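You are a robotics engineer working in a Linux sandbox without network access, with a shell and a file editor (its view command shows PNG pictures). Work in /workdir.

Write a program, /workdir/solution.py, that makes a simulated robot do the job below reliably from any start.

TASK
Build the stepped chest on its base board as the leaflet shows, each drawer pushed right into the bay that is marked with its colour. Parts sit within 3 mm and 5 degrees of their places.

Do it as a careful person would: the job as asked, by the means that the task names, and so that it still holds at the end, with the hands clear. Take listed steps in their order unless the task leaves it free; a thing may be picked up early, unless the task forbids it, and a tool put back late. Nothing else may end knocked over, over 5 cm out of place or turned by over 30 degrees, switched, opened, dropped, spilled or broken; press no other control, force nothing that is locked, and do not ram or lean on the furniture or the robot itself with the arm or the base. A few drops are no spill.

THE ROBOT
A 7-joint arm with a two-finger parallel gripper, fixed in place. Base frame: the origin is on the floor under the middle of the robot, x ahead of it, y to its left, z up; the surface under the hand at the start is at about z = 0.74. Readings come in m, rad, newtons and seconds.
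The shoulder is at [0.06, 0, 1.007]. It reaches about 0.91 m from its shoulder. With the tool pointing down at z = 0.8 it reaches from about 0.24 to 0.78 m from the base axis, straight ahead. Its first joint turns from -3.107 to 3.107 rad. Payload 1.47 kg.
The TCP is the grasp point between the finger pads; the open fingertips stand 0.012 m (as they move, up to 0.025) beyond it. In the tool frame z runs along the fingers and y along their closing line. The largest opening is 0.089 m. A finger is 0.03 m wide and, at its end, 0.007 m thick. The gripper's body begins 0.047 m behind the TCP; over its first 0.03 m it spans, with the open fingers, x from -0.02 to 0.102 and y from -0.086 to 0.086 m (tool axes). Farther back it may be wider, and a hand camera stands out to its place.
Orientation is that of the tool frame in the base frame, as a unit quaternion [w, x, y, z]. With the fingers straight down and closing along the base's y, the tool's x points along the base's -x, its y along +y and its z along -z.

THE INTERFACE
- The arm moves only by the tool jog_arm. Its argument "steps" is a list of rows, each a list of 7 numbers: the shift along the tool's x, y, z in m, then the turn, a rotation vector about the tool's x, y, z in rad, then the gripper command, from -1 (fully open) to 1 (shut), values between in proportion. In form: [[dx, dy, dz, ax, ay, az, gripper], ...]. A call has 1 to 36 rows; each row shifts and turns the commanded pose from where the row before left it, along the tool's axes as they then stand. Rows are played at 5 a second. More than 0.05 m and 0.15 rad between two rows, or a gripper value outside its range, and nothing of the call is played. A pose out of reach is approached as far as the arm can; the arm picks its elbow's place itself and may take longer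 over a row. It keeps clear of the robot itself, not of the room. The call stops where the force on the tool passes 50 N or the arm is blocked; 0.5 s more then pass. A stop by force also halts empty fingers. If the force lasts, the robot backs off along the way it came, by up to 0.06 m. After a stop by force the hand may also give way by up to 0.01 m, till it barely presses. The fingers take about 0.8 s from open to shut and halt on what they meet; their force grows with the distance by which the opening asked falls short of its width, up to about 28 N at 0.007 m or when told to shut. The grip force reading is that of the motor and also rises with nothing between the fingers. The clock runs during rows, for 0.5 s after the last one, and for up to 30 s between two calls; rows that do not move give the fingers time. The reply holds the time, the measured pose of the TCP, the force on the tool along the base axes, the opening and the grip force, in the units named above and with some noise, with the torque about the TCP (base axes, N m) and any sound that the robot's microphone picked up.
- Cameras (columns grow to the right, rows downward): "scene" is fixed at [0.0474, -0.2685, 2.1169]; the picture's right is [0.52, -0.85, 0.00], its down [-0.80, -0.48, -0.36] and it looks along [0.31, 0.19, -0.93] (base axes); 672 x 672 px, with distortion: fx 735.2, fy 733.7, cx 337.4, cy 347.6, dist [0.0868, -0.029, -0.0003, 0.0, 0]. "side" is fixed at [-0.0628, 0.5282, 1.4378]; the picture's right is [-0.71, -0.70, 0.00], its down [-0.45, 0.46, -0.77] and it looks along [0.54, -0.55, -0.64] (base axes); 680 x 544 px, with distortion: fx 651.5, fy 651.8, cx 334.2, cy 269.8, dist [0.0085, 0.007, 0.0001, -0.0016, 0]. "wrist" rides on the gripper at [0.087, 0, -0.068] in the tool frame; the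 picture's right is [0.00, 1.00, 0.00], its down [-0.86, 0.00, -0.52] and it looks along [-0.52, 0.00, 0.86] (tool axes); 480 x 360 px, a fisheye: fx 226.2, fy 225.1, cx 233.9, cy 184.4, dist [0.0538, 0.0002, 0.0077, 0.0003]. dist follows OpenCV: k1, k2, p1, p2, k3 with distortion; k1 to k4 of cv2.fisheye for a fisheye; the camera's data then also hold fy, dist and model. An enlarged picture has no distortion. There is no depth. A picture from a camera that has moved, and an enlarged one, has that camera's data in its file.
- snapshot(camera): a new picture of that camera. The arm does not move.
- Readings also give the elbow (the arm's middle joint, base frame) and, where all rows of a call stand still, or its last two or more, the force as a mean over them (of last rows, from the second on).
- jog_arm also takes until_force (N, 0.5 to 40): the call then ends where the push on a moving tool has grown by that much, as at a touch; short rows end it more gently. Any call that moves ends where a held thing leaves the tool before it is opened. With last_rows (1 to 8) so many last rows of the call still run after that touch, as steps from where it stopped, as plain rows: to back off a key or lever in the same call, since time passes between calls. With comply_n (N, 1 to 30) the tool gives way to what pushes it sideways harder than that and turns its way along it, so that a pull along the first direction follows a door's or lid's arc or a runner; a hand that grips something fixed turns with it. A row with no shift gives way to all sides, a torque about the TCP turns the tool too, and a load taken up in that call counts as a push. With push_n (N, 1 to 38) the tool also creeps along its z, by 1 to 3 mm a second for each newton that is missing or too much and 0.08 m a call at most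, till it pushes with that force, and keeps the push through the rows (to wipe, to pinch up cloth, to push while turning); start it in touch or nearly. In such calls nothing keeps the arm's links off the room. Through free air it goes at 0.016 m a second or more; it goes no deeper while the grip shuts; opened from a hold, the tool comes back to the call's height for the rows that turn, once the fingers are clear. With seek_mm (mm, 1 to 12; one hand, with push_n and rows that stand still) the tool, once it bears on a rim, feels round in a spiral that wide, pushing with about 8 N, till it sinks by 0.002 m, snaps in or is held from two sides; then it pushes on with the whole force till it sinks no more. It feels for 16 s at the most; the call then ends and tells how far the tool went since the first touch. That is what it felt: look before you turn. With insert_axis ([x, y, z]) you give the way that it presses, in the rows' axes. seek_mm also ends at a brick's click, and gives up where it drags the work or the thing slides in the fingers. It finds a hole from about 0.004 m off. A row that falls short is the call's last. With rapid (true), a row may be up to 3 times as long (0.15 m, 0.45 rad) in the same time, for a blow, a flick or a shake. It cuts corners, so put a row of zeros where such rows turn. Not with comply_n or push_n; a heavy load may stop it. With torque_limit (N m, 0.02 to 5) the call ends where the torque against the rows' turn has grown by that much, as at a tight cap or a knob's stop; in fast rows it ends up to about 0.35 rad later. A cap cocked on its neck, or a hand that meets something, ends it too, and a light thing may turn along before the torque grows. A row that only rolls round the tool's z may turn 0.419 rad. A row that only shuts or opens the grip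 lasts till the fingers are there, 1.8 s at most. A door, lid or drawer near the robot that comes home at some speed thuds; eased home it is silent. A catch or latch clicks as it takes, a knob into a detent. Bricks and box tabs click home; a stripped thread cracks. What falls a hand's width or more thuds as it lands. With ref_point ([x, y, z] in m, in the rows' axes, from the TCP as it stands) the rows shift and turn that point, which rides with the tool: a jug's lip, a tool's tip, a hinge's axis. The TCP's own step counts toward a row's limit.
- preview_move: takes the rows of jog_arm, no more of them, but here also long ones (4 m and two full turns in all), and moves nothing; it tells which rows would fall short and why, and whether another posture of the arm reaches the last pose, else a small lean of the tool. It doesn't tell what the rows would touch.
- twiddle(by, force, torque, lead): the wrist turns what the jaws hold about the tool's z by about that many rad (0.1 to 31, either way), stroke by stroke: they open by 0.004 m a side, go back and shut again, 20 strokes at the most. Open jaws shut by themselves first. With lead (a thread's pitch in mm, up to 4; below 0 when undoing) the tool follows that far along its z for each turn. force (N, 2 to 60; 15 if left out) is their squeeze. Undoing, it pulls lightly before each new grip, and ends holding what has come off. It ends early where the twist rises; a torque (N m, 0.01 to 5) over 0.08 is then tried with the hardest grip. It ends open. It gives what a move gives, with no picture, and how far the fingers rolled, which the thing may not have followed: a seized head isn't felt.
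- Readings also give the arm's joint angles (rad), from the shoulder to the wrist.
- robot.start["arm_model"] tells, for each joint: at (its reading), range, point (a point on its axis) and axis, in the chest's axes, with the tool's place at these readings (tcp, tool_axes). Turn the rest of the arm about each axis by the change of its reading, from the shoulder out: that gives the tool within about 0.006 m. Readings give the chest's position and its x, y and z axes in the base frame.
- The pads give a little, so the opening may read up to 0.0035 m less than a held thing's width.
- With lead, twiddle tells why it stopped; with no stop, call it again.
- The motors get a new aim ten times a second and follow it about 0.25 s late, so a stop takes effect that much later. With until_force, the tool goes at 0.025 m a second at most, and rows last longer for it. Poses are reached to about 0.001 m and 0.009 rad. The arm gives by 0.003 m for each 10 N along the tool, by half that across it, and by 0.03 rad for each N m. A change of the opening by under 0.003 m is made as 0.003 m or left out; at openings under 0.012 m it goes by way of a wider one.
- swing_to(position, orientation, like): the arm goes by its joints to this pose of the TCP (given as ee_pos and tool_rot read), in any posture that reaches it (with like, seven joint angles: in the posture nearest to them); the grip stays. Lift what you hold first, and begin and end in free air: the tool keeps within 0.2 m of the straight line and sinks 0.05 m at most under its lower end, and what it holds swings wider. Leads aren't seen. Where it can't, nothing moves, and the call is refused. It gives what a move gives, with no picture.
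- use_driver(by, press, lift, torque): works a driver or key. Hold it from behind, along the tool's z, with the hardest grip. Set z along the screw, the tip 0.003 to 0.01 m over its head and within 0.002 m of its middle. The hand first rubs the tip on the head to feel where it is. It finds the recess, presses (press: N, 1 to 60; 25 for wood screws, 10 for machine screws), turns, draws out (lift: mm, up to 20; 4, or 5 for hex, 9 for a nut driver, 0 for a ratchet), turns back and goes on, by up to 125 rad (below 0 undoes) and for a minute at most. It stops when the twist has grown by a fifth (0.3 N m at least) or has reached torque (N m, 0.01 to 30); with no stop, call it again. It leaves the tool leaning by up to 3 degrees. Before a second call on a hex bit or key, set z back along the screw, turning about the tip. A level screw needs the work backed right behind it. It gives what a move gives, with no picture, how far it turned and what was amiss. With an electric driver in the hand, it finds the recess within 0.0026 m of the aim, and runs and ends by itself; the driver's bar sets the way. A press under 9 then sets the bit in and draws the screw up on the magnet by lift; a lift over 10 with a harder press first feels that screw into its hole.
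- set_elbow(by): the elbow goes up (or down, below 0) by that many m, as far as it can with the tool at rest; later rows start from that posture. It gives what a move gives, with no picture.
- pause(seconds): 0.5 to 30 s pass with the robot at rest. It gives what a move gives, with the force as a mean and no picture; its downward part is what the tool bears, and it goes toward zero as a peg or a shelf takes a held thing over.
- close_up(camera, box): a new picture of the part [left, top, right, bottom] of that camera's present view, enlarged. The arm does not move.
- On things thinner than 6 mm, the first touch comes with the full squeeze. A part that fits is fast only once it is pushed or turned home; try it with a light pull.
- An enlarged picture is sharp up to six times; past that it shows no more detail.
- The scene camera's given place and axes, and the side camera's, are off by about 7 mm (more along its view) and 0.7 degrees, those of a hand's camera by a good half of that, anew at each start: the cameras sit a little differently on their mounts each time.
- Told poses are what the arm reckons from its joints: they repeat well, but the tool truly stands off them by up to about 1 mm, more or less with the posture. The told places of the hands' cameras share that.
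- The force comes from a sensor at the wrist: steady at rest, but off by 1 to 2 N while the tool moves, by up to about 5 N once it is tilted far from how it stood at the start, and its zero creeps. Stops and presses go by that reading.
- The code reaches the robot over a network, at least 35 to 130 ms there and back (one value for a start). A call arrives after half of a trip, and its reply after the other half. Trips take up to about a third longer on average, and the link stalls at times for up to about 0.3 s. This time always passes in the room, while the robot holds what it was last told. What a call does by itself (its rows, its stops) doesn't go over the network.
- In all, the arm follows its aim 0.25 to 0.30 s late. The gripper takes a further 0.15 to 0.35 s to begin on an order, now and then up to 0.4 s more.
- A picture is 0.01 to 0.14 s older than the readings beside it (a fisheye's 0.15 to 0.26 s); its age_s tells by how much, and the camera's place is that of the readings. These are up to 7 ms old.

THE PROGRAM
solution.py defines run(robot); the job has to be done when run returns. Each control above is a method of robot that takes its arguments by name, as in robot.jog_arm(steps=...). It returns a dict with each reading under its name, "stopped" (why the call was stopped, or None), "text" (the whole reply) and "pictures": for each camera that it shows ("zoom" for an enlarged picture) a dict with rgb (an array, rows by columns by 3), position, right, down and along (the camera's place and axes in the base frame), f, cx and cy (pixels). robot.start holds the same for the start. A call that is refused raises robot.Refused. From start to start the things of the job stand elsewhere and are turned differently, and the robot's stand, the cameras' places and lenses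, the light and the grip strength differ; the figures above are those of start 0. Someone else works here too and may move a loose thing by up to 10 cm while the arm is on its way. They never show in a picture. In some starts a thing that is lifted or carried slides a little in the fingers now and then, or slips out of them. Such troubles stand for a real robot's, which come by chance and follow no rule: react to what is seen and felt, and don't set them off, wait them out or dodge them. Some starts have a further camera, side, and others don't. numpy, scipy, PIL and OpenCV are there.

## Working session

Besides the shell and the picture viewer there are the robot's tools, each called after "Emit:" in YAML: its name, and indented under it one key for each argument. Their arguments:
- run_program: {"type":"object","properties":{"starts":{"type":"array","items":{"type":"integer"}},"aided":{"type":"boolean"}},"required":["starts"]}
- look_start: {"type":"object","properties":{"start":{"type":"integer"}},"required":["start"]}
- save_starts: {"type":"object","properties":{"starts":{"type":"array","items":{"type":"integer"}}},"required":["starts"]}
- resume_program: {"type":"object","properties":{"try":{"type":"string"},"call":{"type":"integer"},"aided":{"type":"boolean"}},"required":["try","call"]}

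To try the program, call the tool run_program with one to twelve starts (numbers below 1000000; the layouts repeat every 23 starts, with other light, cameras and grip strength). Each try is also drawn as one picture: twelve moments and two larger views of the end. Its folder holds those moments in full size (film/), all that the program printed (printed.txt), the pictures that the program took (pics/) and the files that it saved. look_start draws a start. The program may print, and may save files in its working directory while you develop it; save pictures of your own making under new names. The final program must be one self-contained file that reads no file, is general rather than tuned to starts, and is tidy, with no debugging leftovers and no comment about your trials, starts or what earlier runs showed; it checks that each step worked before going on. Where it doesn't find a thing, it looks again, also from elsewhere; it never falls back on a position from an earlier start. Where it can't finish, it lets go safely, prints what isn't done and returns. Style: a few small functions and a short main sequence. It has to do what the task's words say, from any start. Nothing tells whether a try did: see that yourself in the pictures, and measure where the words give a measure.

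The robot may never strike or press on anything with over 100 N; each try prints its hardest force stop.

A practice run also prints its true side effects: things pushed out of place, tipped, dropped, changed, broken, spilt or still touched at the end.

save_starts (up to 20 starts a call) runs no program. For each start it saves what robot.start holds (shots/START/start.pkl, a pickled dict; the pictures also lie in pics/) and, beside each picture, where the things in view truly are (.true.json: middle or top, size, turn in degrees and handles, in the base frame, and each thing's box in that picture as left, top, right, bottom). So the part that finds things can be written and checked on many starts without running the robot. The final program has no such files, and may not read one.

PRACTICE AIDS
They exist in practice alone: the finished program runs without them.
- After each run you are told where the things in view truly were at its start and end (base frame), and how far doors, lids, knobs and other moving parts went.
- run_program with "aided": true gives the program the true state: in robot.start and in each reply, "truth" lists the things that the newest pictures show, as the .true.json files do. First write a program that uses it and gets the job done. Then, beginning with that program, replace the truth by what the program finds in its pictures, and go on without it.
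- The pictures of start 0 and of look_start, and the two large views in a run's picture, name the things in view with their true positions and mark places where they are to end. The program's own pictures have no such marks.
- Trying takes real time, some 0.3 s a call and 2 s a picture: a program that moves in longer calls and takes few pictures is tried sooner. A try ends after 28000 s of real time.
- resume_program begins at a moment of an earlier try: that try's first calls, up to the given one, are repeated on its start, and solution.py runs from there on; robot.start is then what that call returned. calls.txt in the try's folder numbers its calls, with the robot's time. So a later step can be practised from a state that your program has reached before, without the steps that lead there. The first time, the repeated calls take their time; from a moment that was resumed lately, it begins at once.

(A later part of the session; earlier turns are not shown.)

```bash
cd /workdir; cat handling.py
```

```text
from bench import *


# ---------------------------------------------------------------- gripping

Grasp = namedtuple("Grasp", "pose width")
PLAY = 12
UP, OUT = (0, 0, 1), (0, -1, 0)
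HAND_ROOM = np.array([[(-55, 55), (-55, 55), (60, 250)]]) * MM
GAINS = []  # DEBUG
NUDGES = ((0, 0), (0, 0), (0, 1), (0, -1), (1.4, 0), (-1.4, 0),
          (1.4, 1.2), (-1.4, -1.2), (1.4, -1.2), (-1.4, 1.2), (2.8, 0), (-2.8, 0))
LEVEL_FORCES = (1.6, 2.2)  # N; little more would tip the carcass
CLEARLY, FAINTLY = 1.7, 0.9  # the gain in evidence that a slide needs to be believed
SLIDES = ((0.94, ([0], (-3, 1, 5), np.linspace(-0.2, 0.2, 5))),
          (0.87, (range(-12, 13, 6), (-4, 2, 8), np.linspace(-0.15, 0.15, 4))),
          (0.7, ((-6, 0, 6), (0, 6), np.linspace(-0.55, 0.55, 12))))


def pinch(at, depth, width, camera_side, lean=0.0):
    """A grasp from above whose fingers cross the point at (mm) and end depth beyond it."""
    return Grasp(shift(*at) @ hand(camera_side, lean) @ shift(z=depth - tip_length(width)), width)


def corner_pinch(at, width, camera_side, lean):
    """A grasp that has the fingertips' corners away from the camera at that point (mm)."""
    return Grasp(shift(*at) @ hand(camera_side, lean) @ shift(15, 0, -tip_length(width)), width)


def rising(T):
    """The steepest way up in the plane of the pads, with the tool at T."""
    return unit([0, 0, 1] - T[2, 1] * T[:3, 1])


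def can_grasp(bench, T, grasp, but=None, play=PLAY):
    """Whether the hand has room and reach to come down to this grasp on a part at T."""
    P, blocks, obstacles = T @ grasp.pose, hand_blocks(grasp.width, play), boxes(bench.solids(but))
    if P[2, 2] > -0.35 or abs(P[2, 1]) > 0.8 or gap(boxes([(P, blocks), forearm(P)]), obstacles) < 0:
        return False
    if any((abs(step_between(P, Q)) < np.repeat([8 * MM, 0.1], 3)).all() for Q in bench.failed):
        return False
    above = shift(*rising(P) * 50) @ P
    high = bench.arm.overhead(above)
    path = [shift(*rising(P) * 25) @ P, *sweep(above, high, [above[:3, 3], high[:3, 3]])]
    return gap(boxes([(Q, blocks) for Q in path]), obstacles) > 0 and bench.arm.reaches(P, above)


def deepest(tip, blocks, obstacles):
    """How far (mm) the hand can go on along its fingers from the pose tip."""
    depth = 0
    for step in (1.5, 11, 5.5, 2.8, 1.4, 0.7, 0.35):
        if gap(boxes([(tip @ shift(z=depth + step), blocks)]), obstacles) > 0.3:
            depth += step
        elif not depth:
            break
    return depth


def grasps_on(shape, T, solids):
    """Grasps across the shape's handles that the hand has room for with the part at T, the firmest first."""
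    obstacles, weight, found = boxes(solids + [(T, shape.blocks)]), np.ptp(shape.blocks[0], axis=1).prod() / MM ** 3, []
    for block, axis in shape.handles:
        bounds, size = shape.blocks[block], np.ptp(shape.blocks[block], axis=1) / MM
        width, blocks = size[axis], hand_blocks(size[axis], PLAY)
        if width > FULL_OPENING - 6 or abs(T[2, axis]) > 0.75:
            continue
        face = box_corners([np.linspace(*bounds[k], 50) if k != axis else bounds[k].mean() for k in range(3)])
        down = unit(T[2, axis] * np.eye(3)[axis] - T[2, :3])
        for closing, lean in product((np.eye(3)[axis], -np.eye(3)[axis]), np.arange(-1.2, 1.21, 0.2)):
            frame = pose(bounds.mean(1), np.c_[np.cross(closing, down), closing, down]) @ turn(y=lean)
            points, middle = apply(inv(frame), face)[:, ::2] / MM, apply(inv(frame), shape.middle)[::2] / MM
            for across in np.linspace(points[:, 0].min() - 10, points[:, 0].max() + 10, 15):
                under = points[abs(points[:, 0] - across) < 14.5]
                tip = frame @ shift(across, 0, under[:, 1].min() - tip_length(width))
                most = deepest(T @ tip, blocks, obstacles)
                for depth in {most, min(most, 10)}:
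                    patch = under[under[:, 1] < under[:, 1].min() + depth]
                    if len(patch) / len(face) * size.prod() / width > 8:
                        spread = np.linalg.norm(patch - patch.mean(0), axis=1).mean()
                        firmness = spread / (1 + weight * np.linalg.norm(patch.mean(0) - middle) / 4e6)
                        found.append((min(firmness, 5) * (1 - 0.15 * abs(lean)), Grasp(tip @ shift(z=depth), width)))
    return [grasp for _, grasp in sorted(found, key=lambda entry: -entry[0])]


def grip(bench, thing, T, grasp, lift):
    """Looks closely at the thing, which lies at T, grips it and lifts it; fingertips that end near the mat feel for it."""
    arm = bench.arm
    up, upright = rising(T @ grasp.pose), abs(T[2, :3]) > 0.7
    bench.failed.append(T @ grasp.pose)
    arm.set_opening(grasp.width + PLAY, wait=False)
    arm.travel(shift(*up * 50) @ T @ grasp.pose)
    view = bench.eye.look(apply(T, thing.shape.corners), 10)
    spread = np.r_[np.where(upright, 0.5, 3), np.where(upright, 20, 1)]
    guesses = [shift(*(T @ grasp.pose)[:3, 1] * aside) @ T for aside in (0, 2.5, -2.5)]
    T, support = best_of(refine([view], thing.shape, P, spread, blockers=bench.solids(thing)) for P in guesses)
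    print(f"{thing.name[:9]} {support:.2f}", end=" ")  # DEBUG
    if support < 0.42:
        raise Trouble("it is not where it was")
    bench.forget(thing)
    if thing.name in UPRIGHTS:
        other, _ = refine([view], thing.shape, T @ turn(z=np.pi), spread, blockers=bench.solids())
        if evidence(view, thing.shape, other, bench.solids()) > evidence(view, thing.shape, T, bench.solids()) + 1.2:
            bench.stock.insert(0, thing._replace(pose=other))
            raise Trouble("it faces the other way")
    bench.homes = [home._replace(pose=T) if np.allclose(home.pose, thing.pose) else home for home in bench.homes]
    arm.go(shift(*up * 30) @ T @ grasp.pose, rest=0)
    arm.move(T @ grasp.pose, speed=10, until_force=8)
    if np.linalg.norm((arm.pose - T @ grasp.pose)[:3, 3]) > 3 * MM:
        raise Trouble("the fingers met something")
    if gap(boxes([(arm.pose, finger_blocks(grasp.width))]), boxes(bench.solids()[:1])) < 2:
        arm.set_opening(grasp.width + 5)
        arm.press((0, 0, -3), 1, 2)
    arm.set_opening(grasp.width - 8)
    if abs(arm.opening - grasp.width) > 0.8: print(f"w{arm.opening - grasp.width:.1f}", end=" ")  # DEBUG
    if abs(arm.opening - grasp.width) > 2.5:
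        raise Trouble("the fingers did not close on it")
    bench.failed.pop()
    arm.holding = arm.opening
    along_pads = step_between(arm.pose, T @ grasp.pose) * (1, 0, 1, 0, 1, 0)
    bench.load = thing._replace(pose=step_pose(along_pads) @ inv(grasp.pose))
    arm.go(shift(*up * lift) @ arm.aim, speed=10, rest=0, until_force=15)


def let_go(arm, away):
    arm.set_opening(arm.opening + 8)
    arm.glide(away, speed=10, rest=2)


# ---------------------------------------------------------------- carrying and putting in

def routes(bench, T):
    """Tool paths that take the held part clear of everything to the tool pose T, low and short ones first.
    With each, whether it turns the hand the long way round, which unwinds the wrist."""
    arm, (_, shape, held) = bench.arm, bench.load
    obstacles, blocks, middle = boxes(bench.solids()), hand_blocks(arm.opening), pose(apply(held, shape.middle))
    A, B = arm.aim @ middle, T @ middle
    start, end, options, blocked = A[:3, 3], B[:3, 3], [], set()
    winding = arm.winding_at(T)
    unwinding, detour = 1 if winding > 0 else -1, 0.4 if abs(winding) < 3.3 else -0.4
    vias = [(start + end) / 2] + [apply(bench.chest, np.array([x, y, 0]) * MM)
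                                  for x in range(-300, 301, 50) for y in range(-130, 171, 50)]
    for via, rise, hop, long_way in product(vias, np.arange(0, 0.22, 0.02), (0, 0.03, 0.07), (False, True)):
        low = start[2] + rise
        high = max(low, end[2]) + hop
        risk = sum(np.linalg.norm((via - point)[:2]) * (1 + 8 * (height - bench.floor))
                   for point, height in ((start, low), (end, high)))
        corners = [(*start[:2], low), (*via[:2], low), (*via[:2], high), (*end[:2], high)]
        options.append((risk + 4 * (high - start[2]) + detour * long_way, corners, long_way))
    for _, corners, long_way in sorted(options, key=lambda option: option[0]):
        path = []
        for P in sweep(A, B, corners, unwinding * long_way):
            path.append(P @ inv(middle))
            cell, tool = tuple(np.rint(P[:3] * [4, 4, 4, 70]).flat), path[-1]
            if cell in blocked or gap(boxes([(tool, blocks), (tool @ held, shape.blocks), forearm(tool)]), obstacles) < 11:
                blocked.add(cell)
                break
        else:
            yield long_way, path + [T]


def carry(bench, T):
    tries = {False: 0, True: 0}
    import time; t = time.process_time()  # DEBUG
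    for long_way, path in routes(bench, T):
        tries[long_way] += 1
        if tries[long_way] <= 4 and bench.arm.can_follow(path):
            print(f"c{len(path)}h{(path[0] - bench.arm.aim)[2, 3] * 1e3:.0f}" + "long" * long_way + f"t{time.process_time() - t:.0f}" * (time.process_time() - t > 2), end=" ")  # DEBUG
            return bench.arm.go(*path, rest=2)
        if min(tries.values()) >= 4:
            break
    print("carry high", end=" ")  # DEBUG
    bench.arm.travel(T)


def measure_held(bench, gain):
    """Looks how the part lies in the hand and returns its pose in the tool frame. It may have sunk or turned between
    the pads; a slide to the side is rarer, and has to show more clearly."""
    _, shape, held = bench.load
    view = bench.eye.look(apply(bench.arm.pose @ held, shape.corners), 14)
    pivot = np.clip(apply(inv(held), [0, 0, 15 * MM]), shape.corners.min(0), shape.corners.max(0))
    known, across, down = view.tool @ held, view.tool[:3, 1], -rising(view.tool)
    pads = pose(apply(known, pivot), np.c_[np.cross(across, down), across, down])
    _, closing, sinking = abs(inv(pads) @ known)[:3, :3] > 0.7

    def fitted(T, play, reaches=(1.5, 1, 0.7, 0.5, 0.5)):
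        spread = np.r_[np.select([closing, sinking], [0.5, play], min(play, 1)), np.where(closing, 10 * play, 4 + 4 * play)]
        T, support = refine([view], shape, T, spread, reaches, bench.solids(), pivot)
        sideways = apply(inv(pads) @ T, pivot)[X] / MM
        return T, evidence(view, shape, T, bench.solids()) - min(0.07 * sideways ** 2, 2.5), support
    T, merit, support = fitted(known, 0.6)
    print(f"held {support:.2f}", end=" ")  # DEBUG
    for enough, slides in SLIDES:
        if support < enough:
            starts = [pads @ shift(x, 0, z) @ turn(y=tilt) @ inv(pads) @ known for x, z, tilt in product(*slides)]
            rough = sorted((fitted(P, 4, (4, 3, 2, 1.2)) for P in starts), key=lambda fit: -fit[1])
            slid = best_of(fitted(fit[0], 2) for fit in rough[:4])
            GAINS.append((merit, slid[1]))  # DEBUG
            if slid[1] > merit + gain:
                T, merit, support = slid
                print(f"SLID {support:.2f} g{GAINS[-1][1] - GAINS[-1][0]:.1f}", step_between(known, T) * 1e3, end=" ")  # DEBUG
    return inv(view.tool) @ T


def measure_guides(bench, guides, point):
    """How far the things that guide the held part stand off their places, at that base-frame point."""
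    view = bench.eye.look(point + box_corners([(-42, 42)] * 2 + [(-12, 12)]) * MM, 0)
    offsets, weights = [np.zeros(3)], [0.1]
    for guide in guides:
        blockers = [(view.tool @ bench.load.pose, bench.load.shape.blocks)] + bench.solids(guide)
        T, support = refine([view], guide.shape, guide.pose, (0.7, 0.7, 0.5, 3, 3, 6), (2, 1.2, 0.7, 0.5, 0.5), blockers)
        offsets.append(apply(T @ inv(guide.pose), point) - point)
        weights.append(support)
    return pose(np.average(offsets, axis=0, weights=weights))


def line_up(bench, stand, mouth, lead, way):
    """Brings the held part from the stand to the mouth, and looks there whether it has slid meanwhile; if it seems so,
    it is measured anew at the stand, against a plainer background. Returns its pose in the hand."""
    arm = bench.arm
    for last in (False, False, True):
        held = bench.load.pose
        arm.go(shift(*way * 8) @ mouth @ inv(held), rest=0)
        arm.settle(mouth @ inv(held), apply(held, lead), way)
        if last or np.linalg.norm(apply(measure_held(bench, CLEARLY), lead) - apply(held, lead)) < 0.8 * MM:
            return held
        print("again", end=" ")  # DEBUG
        arm.go(shift(*way * 8) @ arm.aim, stand @ inv(held), speed=15, rest=2)
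        bench.load = bench.load._replace(pose=measure_held(bench, FAINTLY))


def insert(bench, place, guides, axis, lead, entry, stop, aside=(0, 0, 0)):
    """Moves the held part in against the axis until it is stop (mm) short of its place.
    Its point lead meets the guides entry (mm) short of the place; it is first measured that far aside from there."""
    arm, axis = bench.arm, np.array(axis)
    way, lead, tail = place[:3, :3] @ axis, np.array(lead) * MM, (lead + axis * (entry - stop)) * MM
    mouth, stand = apply(place @ shift(*axis * entry), lead), place @ shift(*axis * (entry + 14) + aside)
    gentle, firm = (5, 10) if abs(way[2]) > 0.5 else LEVEL_FORCES
    carry(bench, stand @ inv(bench.load.pose))
    for attempt, nudge in enumerate(NUDGES):
        held, closing = measure_held(bench, FAINTLY if attempt == 1 else CLEARLY), arm.pose[:3, 1]
        bench.load = bench.load._replace(pose=held)
        goal = shift(*np.dot(nudge, [np.cross(way, closing), closing])) @ measure_guides(bench, guides, mouth) @ place
        room = gap(boxes([(goal @ shift(*axis * stop) @ inv(held), hand_blocks(arm.opening))]), boxes(bench.solids()))
        if room < -1: print(f"room {room:.1f}", end=" ")  # DEBUG
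        if guides and room < -4:
            raise Trouble("it lies wrongly in the hand")
        held = line_up(bench, stand, goal @ shift(*axis * (entry + 2)), lead, way)

        def to_go(point, short):
            return (apply(goal, point) - apply(arm.pose @ held, point)) / MM + way * short
        if not arm.press(way * (to_go(lead, max(entry - 5, stop)) @ way), 1.5, gentle):
            for _ in range(3):
                if not arm.press(to_go(tail, stop), 4, firm):
                    break
        left = -to_go(lead, stop) @ way
        if left > 2 or arm.reply["stopped"]: print(f"left {left:.1f}", *[np.round(arm.reply["force"])] * bool(arm.reply["stopped"]), end=" ")  # DEBUG
        if left < np.clip(entry / 2 + 1, 4.8, 10) or not guides:
            return
        arm.glide(way * (to_go(lead, entry + 8) @ way), speed=5)
        arm.go(stand @ inv(held), speed=15, rest=2)
    raise Trouble("it did not go in")


# ---------------------------------------------------------------- putting a part right

def is_free(bench, thing, T, margin):
    return gap(boxes([(T, thing.shape.blocks)]), boxes(bench.solids(thing)[1:])) > margin


def on_the_mat(bench, thing, attitudes):
    """Poses with these attitudes on free places of the mat, the nearest places first."""
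    near = sorted(bench.spots, key=lambda spot: np.linalg.norm(spot - bench.arm.pose[:3, 3])
                  + 3 * max(0, 0.45 - np.linalg.norm(spot[:2])))
    for spot, R in product(near, attitudes):
        lowest = apply(R, thing.shape.corners)[:, 2].min()
        T = pose(spot - [*apply(R, thing.shape.middle)[:2], lowest], R[:3, :3])
        if is_free(bench, thing, T, 15) and not bench.in_the_way(thing.shape, T):
            yield T


def stands(bench, thing):
    """Free places where such a part can wait the right way up: a slot of its rack, its rails, or for a drawer the mat.
    An upright whose turn has come may also stand in any empty mortises, and the crest in its own slot."""
    name, shape, _ = thing
    if shape is DRAWER:
        return on_the_mat(bench, thing, [turn(z=heading(bench.chest))])
    kin, parts = UPRIGHTS if name in UPRIGHTS else [name], boxes(bench.solids(thing)[len(bench.fixtures):])
    homes = [T for kind, _, T in bench.homes if kind in kin and gap(boxes([(T, shape.blocks)]), parts) > 0]
    if name not in UPRIGHTS and shape is not CREST:
        return (T for home in homes for T in shape.turned(home, (X, Y, Z)))
    sockets = [bench.chest @ shift(*part.place) for part in bench.wanted if part.name in kin]
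    return (home @ turn(z=yaw) for home in sockets * (name == bench.wanted[0].name) + homes for yaw in (0, np.pi))


def propped_up(bench, thing, R):
    """Poses in which a flat part lies across the panels' rack or the rails, so that the fingers can reach below it."""
    narrow = [holder for holder in bench.fixtures if holder.shape in (PANEL_RACK, TOP_RAILS, SHELF_RAILS)]
    for (_, holder, P), x, yaw in product(narrow[::-1], (-105, -70, -35, 0, 35, 70, 105), (-np.pi / 2, np.pi / 2)):
        T = P @ shift(x, 0, holder.plan_z + thing.shape.size[Y]) @ turn(z=yaw) @ R @ pose(-thing.shape.middle)
        if is_free(bench, thing, shift(z=10) @ T, 8):
            yield T


def layovers(bench, thing, ends):
    """Lists of poses from which one more grasp brings the thing to one of the ends: on a broad side, or else
    on the side that it lies on now. Their order varies, so that a plan that leads nowhere is not repeated."""
    shape = thing.shape
    thin = np.ptp(shape.blocks[0], axis=1).argmin()
    broad = [X, X + 3, Y] if shape is DRAWER else [thin, thin + 3]
    sites = [(side, 20) for side in broad if shape is CREST or shape in PANELS.values()] + [(side, 0) for side in broad]
    sites = sorted(sites, key=lambda site: bench.arm.dice.random() - site[1] / 40)
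    for side, height in dict.fromkeys(sites + [((SIDES @ thing.pose[2, :3]).argmin(), 0)]):
        lying = pose([0, 0, bench.floor + height * MM]) @ resting(shape, side)
        R = pose(rotation=Rotation.align_vectors([0, 0, -1], SIDES[side])[0].as_matrix())
        onward = list(islice((grasp for grasp in grasps_on(shape, lying, bench.solids()[:1])
                              if any(can_grasp(bench, T, grasp, thing) for T in ends)), 4))
        attitudes = [turn(z=yaw) @ R for yaw in np.arange(0, 6.2, np.pi / 6)]
        places = propped_up(bench, thing, R) if height else on_the_mat(bench, thing, attitudes)
        yield list(islice((T for T in places if any(can_grasp(bench, T, grasp, thing) for grasp in onward)), 12))


def topplings(bench, thing):
    """Poses on the open mat, much as the thing lies now, but so aslant that a flat part falls over when it is let go."""
    thin, now = np.ptp(thing.shape.blocks[0], axis=1).argmin(), pose(rotation=thing.pose[:3, :3])
    tilted = (turn(*tilt) @ now for tilt in ((0, 0), (0.5, 0), (-0.5, 0), (0, 0.5), (0, -0.5)))
    aslant = [R for R in tilted if abs(R[2, thin]) > 0.33 or thing.shape is DRAWER][:2]
    return list(islice(on_the_mat(bench, thing, [turn(z=yaw) @ R for R in aslant for yaw in (0, 1.5, -1.5, 3)]), 40))


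def set_down(bench, T):
    """Puts the held part down at T, in a rack's slot, on the rails or on the mat, and looks how it lies."""
    name, shape, _ = bench.load
    up, corners, sunk, guides, aside = T[2, :3], apply(T, shape.corners), 0, [], np.zeros(3)
    lowest = shape.middle / MM - up * np.ptp(corners[:, 2]) / MM / 2
    for rack in (holder for holder in bench.fixtures if abs(up[Z]) > 0.9 and rests_on(holder, Thing(name, shape, T))):
        if rack.shape is BASE:
            sunk, guides = -shape.corners[:, Z].min() / MM, [top for top in bench.built if top.shape is WIDE_TOP] or [rack]
        if rack.shape in (UPRIGHT_RACK, PANEL_RACK):
            sunk, (x, y) = rack.shape.plan_z - (corners[:, 2].min() - bench.floor) / MM, shape.blocks[0, :2, 1] / MM + 0.5
            guides = [Thing("slot", Shape(ring(-x, x, -y, y, lowest[2] + sunk * up[2]), [(0,) * 6]), T)]
            aside[Y] = -30 * np.sign(T[:2, Y] @ T[:2, 3]) * (rack.shape is PANEL_RACK)
    insert(bench, T, guides, up, lowest, sunk, -1.5, aside)
    let_go(bench.arm, rising(bench.arm.pose) * 50)
    bench.last_seen = corners.mean(0)
    bench.examine(name, shape, T)


def shoves(bench, thing):
    """Level moves (mm) for a thing that keep off the chest, those first that jostle least and give the hand most room."""
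    _, shape, T = thing
    solids, options = bench.solids(thing), []
    chest, others = boxes(solids[1:2] + [(part.pose, part.shape.blocks) for part in bench.built]), boxes(solids[1:])
    for yaw, length in product(np.arange(0, 6.2, np.pi / 8), (30, 55, 85, 115, 150)):
        move = turn(z=yaw)[:3, 0] * length
        path = [boxes([(shift(*move * share) @ T, shape.blocks)]) for share in np.linspace(0, 1, length // 6)]
        to_chest, to_all = ([gap(one, some, 40) for one in path] for some in (chest, others))
        middle = apply(shift(*move) @ T, shape.middle)
        room = to_all[-1] + gap(boxes([(pose(middle), HAND_ROOM)]), others, 40)
        astray = min(np.linalg.norm((middle - spot)[:2]) for spot in bench.spots) / MM
        if min(to_chest) > min(to_chest[0], 2) - 1:
            options.append((room - astray / 4 - length / 10 + 8 * min(0, min(to_all) - min(to_all[0], 0)), move))
    return [move for _, move in sorted(options, key=lambda option: -option[0])]


def touches(bench, thing, move):
    """Poses of the shut fingertips from which this move takes the thing along, each with the force (N) that they bear
    down with: low beside the thing, or else on top of it."""
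    _, shape, T = thing
    blocks, way, corners = hand_blocks(0), unit(move), apply(T, shape.corners)
    obstacles, itself, middle = boxes(bench.solids(thing)[1:]), boxes([(T, shape.blocks)]), corners.mean(0)
    heights = np.unique(np.maximum(np.linspace(corners[:, 2].min(), middle[2] - 4 * MM, 4), bench.floor + 1.5 * MM))
    hands = [hand(np.arctan2(way[1], way[0]) + np.pi / 4 * k) @ shift(z=-tip_length(0)) for k in (2, 6, 0, 4, 1, 3, 5, 7)]
    for aside, height, attitude in product(sorted(range(-15, 16, 3), key=abs), heights, hands):
        tip = shift(*np.cross(way, UP) * aside) @ pose([*middle[:2], height]) @ attitude
        if gap(boxes([(tip, blocks)]), obstacles) > 1.5 and gap(boxes([(tip, blocks[1:])]), itself) < -2:
            backed = (shift(*-way * back) @ tip for back in range(6, 120, 6))
            for tip in islice((P for P in backed if gap(boxes([(P, blocks)]), itself) > 3), 1):
                yield tip, 0
    for ahead, aside, attitude in product((0.15, 0.3, 0), (0, 0.15, -0.15, 0.3, -0.3), hands):
        spot = shape.middle + (way * ahead + np.cross(way, UP) * aside) @ T[:3, :3] * np.ptp(shape.corners, axis=0)
        tip = pose([*apply(T, spot)[:2], corners[:, 2].max() + 2 * MM]) @ attitude
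        yield tip @ shift(z=deepest(tip, blocks, itself)), 4


def plan_shove(bench, thing):
    """A touch and a level move (mm) for which the hand has room, even if bearing down takes it off the thing."""
    blocks, obstacles = hand_blocks(0), boxes(bench.solids(thing)[1:])
    lowest = apply(thing.pose, thing.shape.corners)[:, 2].min() + tip_length(0) * MM
    for move in shoves(bench, thing):
        for tip, force in touches(bench, thing, move):
            sinking = [0, 0, (lowest - tip[2, 3]) / MM + 1.5] if force else [0, 0, 0]
            path = [(shift(*move * share + sunk) @ tip, blocks) for share in np.linspace(0, 1, 11) for sunk in (0, sinking)]
            if gap(boxes(path), obstacles) > 1.5 and can_grasp(bench, tip, Grasp(np.eye(4), 0), force and thing, 0):
                return tip, force, move
    raise Lost("it lies where the hand cannot get at it")


def shove(bench, thing):
    """Pushes or draws a part gently into the open and looks for it there; fingertips near the mat feel for it first."""
    arm, (tip, force, move) = bench.arm, plan_shove(bench, thing)
    print("\n  shove", move.round(), force, f"h{(tip[2, 3] - bench.floor) / MM - tip_length(0):.0f}", end=" ")  # DEBUG
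    bench.forget(thing)
    bench.failed.append(tip)
    arm.set_opening(0, wait=False)
    arm.travel(shift(z=25) @ tip)
    arm.move(tip, speed=5, until_force=3)
    if (force or tip[2, 3] - bench.floor < (tip_length(0) + 2) * MM) and arm.press((0, 0, -5), 1, 2) and not force:
        arm.glide((0, 0, 1.5))
    arm.glide(move, speed=4, **{"push_n": force} if force else {"until_force": 5})
    print("left", ((shift(*move) @ tip - arm.pose)[:3, 3] / MM).round(), end=" ")  # DEBUG
    bench.last_seen = (arm.pose[:3, 3] + apply(thing.pose, thing.shape.middle)) / 2
    arm.move(shift(*unit(move) * -3 + [0, 0, 3]) @ arm.aim, shift(*unit(move) * -3 + [0, 0, 30]) @ arm.aim, until_force=8)
    arm.set_opening(FULL_OPENING, wait=False)
    bench.hunt(bench.last_seen, LIKELY)
    if bench.lacks(thing.name):
        bench.examine(*thing)


def plan_restage(bench, thing, grasps):
    """A grasp and a place that bring the thing to a stand, or one step nearer to that.
    If grasps are given, it is a stand where one of them can take it."""
    ends = list(islice((T for T in stands(bench, thing) if not grasps
                        or any(can_grasp(bench, P, grasp, thing) for grasp in grasps for P in thing.shape.alike(T))), 10))
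    handles = grasps_on(thing.shape, thing.pose, bench.solids(thing))
    for places in chain([ends], layovers(bench, thing, ends), [topplings(bench, thing)]):
        for handle in handles:
            fitting = (T for T in places if can_grasp(bench, T, handle, thing))
            for T in islice(fitting, 1):
                if can_grasp(bench, thing.pose, handle, thing):
                    return handle, T
    return None, None


def restage(bench, thing, grasps):
    handle, T = plan_restage(bench, thing, grasps)
    if not handle:
        return shove(bench, thing)
    print(f"\n  restage w{handle.width:.0f} lean {np.arccos(-(thing.pose @ handle.pose)[2, 2] * .9999):.2f} {np.arccos(-(T @ handle.pose)[2, 2] * .9999):.2f} to", apply(inv(bench.chest) @ T, thing.shape.middle).round(3) * 1e3, T[2, :3].round(), f"@{bench.arm.robot.n}", end=" ")  # DEBUG
    grip(bench, thing, thing.pose, handle, 30)
    set_down(bench, T)


def take(bench, part, place, grasps, lift):
    """Grips such a part with the first of the grasps that the hand has room for; if there is none, it puts the part
    right instead. Parts that lie in the way of the work are dealt with first."""
    things = bench.find(part.name)
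    things = [thing for thing in bench.stock if bench.in_the_way(thing.shape, thing.pose)][:1] or things
    wanted = things[0].name == part.name
    for thing in things * wanted:
        for T, grasp in product(sorted(part.shape.alike(thing.pose), key=lambda T: -np.trace(inv(T) @ place)), grasps):
            if T[2, 2] > 0.9 and can_grasp(bench, T, grasp, thing):
                return grip(bench, thing, T, grasp, lift)
    restage(bench, things[0], grasps * wanted)
    raise Restaged


def unload(bench, neatly):
    """Puts the held part back where such parts wait, or else on the mat: as it is held now, or with the hand straight."""
    arm, held = bench.arm, bench.load.pose
    attitudes = [[turn(z=yaw) @ pose(rotation=(T @ held)[:3, :3]) for yaw in (0, 1.5, -1.5)]
                 for T in (arm.pose, hand(heading(arm.pose, 1) + np.pi / 2))]
    bare = (shift(z=rise) @ T for rise, some in product((0, 6, 15), attitudes) for T in on_the_mat(bench, bench.load, some))
    for T in chain(stands(bench, bench.load) if neatly else [], bare):
        if can_grasp(bench, T, Grasp(inv(held), arm.opening)):
            return set_down(bench, T)
    raise Lost("there is no place to put it down")
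```

```bash
cd /workdir; cat mk.sh dev_main.py; cat devrun.py; ls runs | tail -20; cat runs/068_start38/dbg.txt; tail -30 runs/068_start38/trace.txt
```

```text
#!/bin/bash
# mk.sh RESUME UNTIL DROP
sed -e "s|^RESUME=.*|RESUME=$1|" -e "s|^UNTIL=.*|UNTIL=${2:-20}|" -e "s|^DROP=.*|DROP=${3:-{\}}|" /workdir/dev_main.py > /workdir/solution.py; grep -E '^(RESUME|UNTIL|DROP)' /workdir/solution.py | tr '\n' ' '
import sys,time
sys.path.insert(0,'/workdir')
import devrun
from skills import *
RESUME=None
UNTIL=20
DROP={}
def run(robot):
    robot=devrun.Counting(robot);out=sys.stdout;sys.stdout=open('dbg.txt','w',buffering=1)
    try:
        import json,os
        sf='/workdir/runs/'+str(RESUME).split('/')[0]+'/slots.json'
        devrun.SLOTS[:]=json.load(open(sf)) if os.path.exists(sf) else [t for t in robot.start.get('truth',[]) if 'panel' in t['name'] or 'crest' in t['name']]
        json.dump(devrun.SLOTS,open('slots.json','w'))
        if RESUME: bench=devrun.restore(robot,'/workdir/runs/'+RESUME.rstrip('!')+'.pkl')
        else: bench=Bench(Arm(robot),PLAN);bench.take_stock();devrun.save(bench,0);print(f'cp0@{robot.n}')
        if RESUME and RESUME.endswith('cpc'): bench.arm.aim=bench.arm.pose # AIMFIX
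        if RESUME and UNTIL==21:
            a=bench.arm;a.aim=a.pose;a.grip=1-2*a.opening/FULL_OPENING;bench.stock=[];bench.wanted=[]
            bench.built=[Thing(p.name,p.shape,bench.chest@shift(*p.place)) for p in PLAN]
        if RESUME and RESUME.endswith('!'):
            a=bench.arm;a.aim=a.pose;a.holding=0;bench.forget([t for t in bench.stock if t.name==bench.wanted[0].name][0]);back_off(bench)
        if RESUME:
            hunt_=Bench.hunt;misses=[0]
            def limited(*a):
                hunt_(*a);misses[0]=(misses[0]+1)*bool(bench.lacking())
                if misses[0]>3: raise Lost('dev: too many hunts')
            Bench.hunt=limited
        devrun.spy();devrun.spy_slot();devrun.drops(bench,DROP)
        for k,part in list(enumerate(PLAN))[len(bench.built):UNTIL]:
            fit(bench,part)
            devrun.save(bench,k+1)
            print(f' cp{k+1}@{robot.n} v{len(devrun.VIEWS)}')
        if UNTIL>=20: look_over(bench);finish(bench);print()
    except (Trouble,Lost) as e: print('TROUBLE',e);devrun.save(bench,'x');print('cpx@',robot.n)
    finally:
        devrun.dump();print('cpu',round(time.process_time()));sys.stdout=out
        L=open('dbg.txt').read().split('\n');print('built',len(bench.built),'|',' | '.join(l[3:l.index('@')+5] for l in L if l.startswith('!!'))[:700],[l[l.index('TROUBLE'):] for l in L if 'TROUBLE' in l],L[-2])
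"""development hooks: logs every fit with its pictures"""
import sys,pickle,copy,traceback,time
sys.path.insert(0,'/workdir')
import numpy as np
import core,vision
np.set_printoptions(suppress=True,precision=1,linewidth=200)
TRUTH=[];LOG=[];VIEWS=[];EXTRA=[]
_refine=vision.refine
def refine(views,shape,T,*a,**k):
    o=_refine(views,shape,T,*a,**k)
    if len(views)<=2 or 'examine' in [f.name for f in traceback.extract_stack(limit=3)]:
        ids=[]
        for v in views:
            if not hasattr(v,'nr'): v.nr=len(VIEWS);VIEWS.append(bare(v))
            ids.append(v.nr)
        LOG.append(dict(who=sys._getframe(1).f_code.co_name,ids=ids,shape=shape,T0=T,T=o[0],sup=o[1],a=a,k=k))
    return o
vision.refine=refine
def bare(v):
    w=copy.copy(v);w.smooth=None;w.eye=copy.copy(v.eye);w.eye.arm=None;w.eye.lens=None;return w
def dump():
    P(open('log.pkl','wb')).dump((LOG,VIEWS,EXTRA))
def load(run):
    import glob,cv2
    L,V,X=U(open(glob.glob(f'/workdir/runs/{run}/log.pkl')[0],'rb')).load()
    for v in V+[v for x in X or [] for v in x[2]]: v.smooth=cv2.GaussianBlur(np.sqrt(v.rgb.astype(np.float32)),(0,0),0.7)
    return L,V,X
class Counting:
    def __init__(s,robot,n=0):
        global CALLS;CALLS=open('trace.txt','w');s.__dict__.update(r=robot,n=n,start=robot.start,Refused=robot.Refused)
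    def __getattr__(s,k):
        f=getattr(s.r,k)
        def g(*a,**kw):
            s.n+=1;r=f(*a,**kw)
            if r.get('truth'): TRUTH[:]=r['truth']
            if 'ee_pos' in r and k!='close_up':
                who=[x.name for x in traceback.extract_stack()[-7:-1] if x.name not in('<genexpr>','move','go','g')][-3:]
                CALLS.write(f"{s.n} {k} {'/'.join(who)} p{(np.array(r['ee_pos'])*1e3).round(1)} q{' '.join(f'{x:.2f}' for x in r['joint angles'])} w{r['grip_width']*1e3:.1f} F{np.round(r['force'],1)} {r['stopped'] or ''} {r.get('sound','') or ''}\n");CALLS.flush()
            elif k=='preview_move' and 'fall short' in r['text']: CALLS.write(f"{s.n} {r['text'][:200]}\n")
            return r
        return g
def shapes():
    v=vision
    return [v.BASE,*v.UPRIGHTS.values(),*v.PANELS.values(),v.CREST,v.NARROW_TOP,v.WIDE_TOP,v.SHELF,v.DRAWER,v.UPRIGHT_RACK,v.PANEL_RACK,v.TABLE,v.LEAFLET,v.UNDERLAY,v.TOP_RAILS,v.SHELF_RAILS]
class P(pickle.Pickler):
    def persistent_id(s,o):
        for i,x in enumerate(shapes()):
            if o is x: return i
class U(pickle.Unpickler):
    def persistent_load(s,i): return shapes()[i]
def save(bench,tag):
    import skills
    a=bench.arm
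    st=dict(mount=(bench.eye.mount,bench.eye.readings),error=bench.eye.error,grip=a.grip,aim=a.aim,holding=a.holding,wanted=[skills.PLAN.index(p) for p in bench.wanted],start=dict(a.robot.start),
        extra={k:v for k,v in bench.__dict__.items() if k not in('arm','eye','wanted')})
    st['start']['pictures']={'wrist':st['start']['pictures']['wrist']}
    P(open(f'cp{tag}.pkl','wb')).dump(st)
def restore(robot,path):
    import skills
    st=U(open(path,'rb')).load();now=robot.start;robot.start=st['start']
    b=skills.Bench.__new__(skills.Bench);b.arm=core.Arm(robot);b.eye=core.Eye(b.arm)
    b.arm.read(now,False);b.arm.aim=st['aim'];b.arm.grip=st['grip'];b.arm.holding=st['holding'];b.eye.error=st['error']
    if 'mount' in st: b.eye.mount,b.eye.readings=st['mount']
    b.wanted=[skills.PLAN[i] for i in st['wanted']]
    b.failed=[];b.__dict__.update(st['extra']);return b
def drops(bench,table):
    """practice only: opens the fingers part of the way through a carry; table = {part index: share} or a probability"""
    import handling
    rng=np.random.default_rng(int(abs(bench.chest[0,3])*1e7))
    if not isinstance(table,dict): table={k:rng.uniform(0,1) for k in range(20) if rng.uniform()<table}
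    arm=bench.arm;go=arm.go
    def dropping(*path,**kw):
        k=len(bench.built)
        if sys._getframe(1).f_code.co_name=='carry' and k in table:
            go(*path[:1+int(table.pop(k)*(len(path)-1))],rest=0)
            arm.set_opening(arm.opening+10);arm.set_opening(0)
            raise core.Trouble('DROPPED')
        return go(*path,**kw)
    arm.go=dropping

def spy():
    """aided practice: prints the in-hand estimate against the truth"""
    import handling
    mh=handling.measure_held
    def m(bench,trust):
        h=mh(bench,trust);name,shape,_=bench.load
        T=bench.arm.pose@h;c=core.apply(T,shape.middle)
        ts=[t for t in TRUTH if np.linalg.norm(np.array(t['centre'])-c)<.02]
        if ts:
            t=min(ts,key=lambda t:np.linalg.norm(np.array(t['centre'])-c))
            print('<',((np.array(t['centre'])-c)@bench.chest[:3,:3]*1e3).round(1),'tilt',t.get('tilt'),round(np.degrees(np.arccos(min(1,abs(T[2,2])))),1),'>',end=' ')
        return h
    handling.measure_held=m

def spy_slot():
    """aided practice: at the mouth, where the held part truly is against the nearest true slot, and what is believed"""
    import handling
    lu,mg=handling.line_up,handling.measure_guides;slots=[]
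    def guides(bench,gs,point):
        D=mg(bench,gs,point)
        if gs and gs[0].name=='slot': print('\n    G',(D[:3,3]@bench.chest[:3,:3]*1e3).round(1),end=' ')
        return D
    def line(bench,stand,mouth,lead,way):
        h=lu(bench,stand,mouth,lead,way);name,shape,_=bench.load
        T=bench.arm.pose@h;c=core.apply(T,shape.middle)
        ts=[t for t in TRUTH if t['name']==name]
        if ts and SLOTS:
            t=ts[0];s=min(SLOTS,key=lambda s:np.linalg.norm((np.array(s['centre'])-c)[:2]))
            d=np.array(t['centre'])-s['centre']
            if np.linalg.norm(d[:2])<.02:
                R=core.turn(z=np.radians(s['yaw']))[:3,:3]
                print('SLOT',(d@R*1e3).round(0),'aim',((core.apply(mouth,lead)-s['centre'])@R*1e3).round(1)[:2],end=' ')
        return h
    handling.line_up,handling.measure_guides=line,guides
SLOTS=[]
060_start42
061_start42
062_start42
063_start40
064_start24
064_start25
064_start26
064_start46
064_start50
064_start51
065_start30
065_start32
065_start34
065_start36
065_start38
065_start52
065_start71
066_start38
067_start38
068_start38
push 0.7 TROUBLE the arm did not arrive (out of reach)
cpx@ 13
cpu 1
1 jog_arm push_home/travel/rise p[ 493.3  -19.  1070.5] q0.82 -0.23 -0.77 1.92 -0.16 1.39 -1.48 w19.9 F[-0.5 -1.1  1.1]  
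2 swing_to push_home/travel/swing p[ 389.3  -24.5 1070.2] q1.08 -0.82 -0.75 2.18 -0.53 1.61 -2.66 w19.9 F[-0.7 -1.5  1.1]  
3 jog_arm push_home/travel/dropping p[375.7 -22.8 920.2] q0.91 -1.02 -0.90 2.73 -0.88 1.14 -2.53 w19.9 F[-0.7 -1.2  1.2]  
4 jog_arm push_home/travel/dropping p[369.8 -23.5 815.8] q0.86 -0.84 -1.27 2.94 -1.42 0.67 -2.31 w19.9 F[-0.7 -1.3  1. ]  
5 jog_arm look_over/push_home/dropping p[369.9 -23.5 815.9] q0.86 -0.84 -1.27 2.94 -1.42 0.67 -2.31 w19.9 F[-0.9 -1.2  1.1]  
6 jog_arm look_over/push_home/set_opening p[369.8 -23.5 815.8] q0.86 -0.84 -1.27 2.94 -1.42 0.67 -2.31 w19.9 F[-1.  -1.2  1.2]  
7 jog_arm push_home/press/glide p[398.  -23.2 815.7] q1.01 -0.76 -1.35 2.84 -1.41 0.63 -2.27 w19.9 F[-0.7 -1.4  1.1]  
8 jog_arm look_over/push_home/dropping p[368.4 -23.1 816. ] q0.85 -0.85 -1.27 2.94 -1.42 0.67 -2.32 w19.9 F[-0.8 -1.4  1. ]  
9 jog_arm look_over/push_home/set_opening p[368.6 -23.2 816. ] q0.85 -0.84 -1.27 2.94 -1.42 0.67 -2.32 w70.1 F[-0.7 -1.2  1. ]  
10 jog_arm push_home/travel/rise p[ 389.3  -23.9 1070.1] q1.07 -0.81 -0.75 2.18 -0.52 1.61 -2.66 w19.7 F[-0.8 -0.9  1.1]  
11 swing_to push_home/travel/swing p[ 389.2  -24.6 1070.3] q-1.48 -1.01 0.82 2.15 0.68 1.76 2.33 w19.7 F[-0.8 -1.6  1.5]  
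12 jog_arm push_home/travel/dropping p[374.3 -22.2 920.3] q-1.24 -1.28 0.97 2.73 1.10 1.38 2.21 w19.7 F[-0.8 -1.2  1.5]  
13 jog_arm push_home/travel/dropping p[370.1 -21.6 878.8] q-1.16 -1.31 1.09 2.86 1.29 1.27 2.17 w19.7 F[-0.5 -1.1  1.2]  
```

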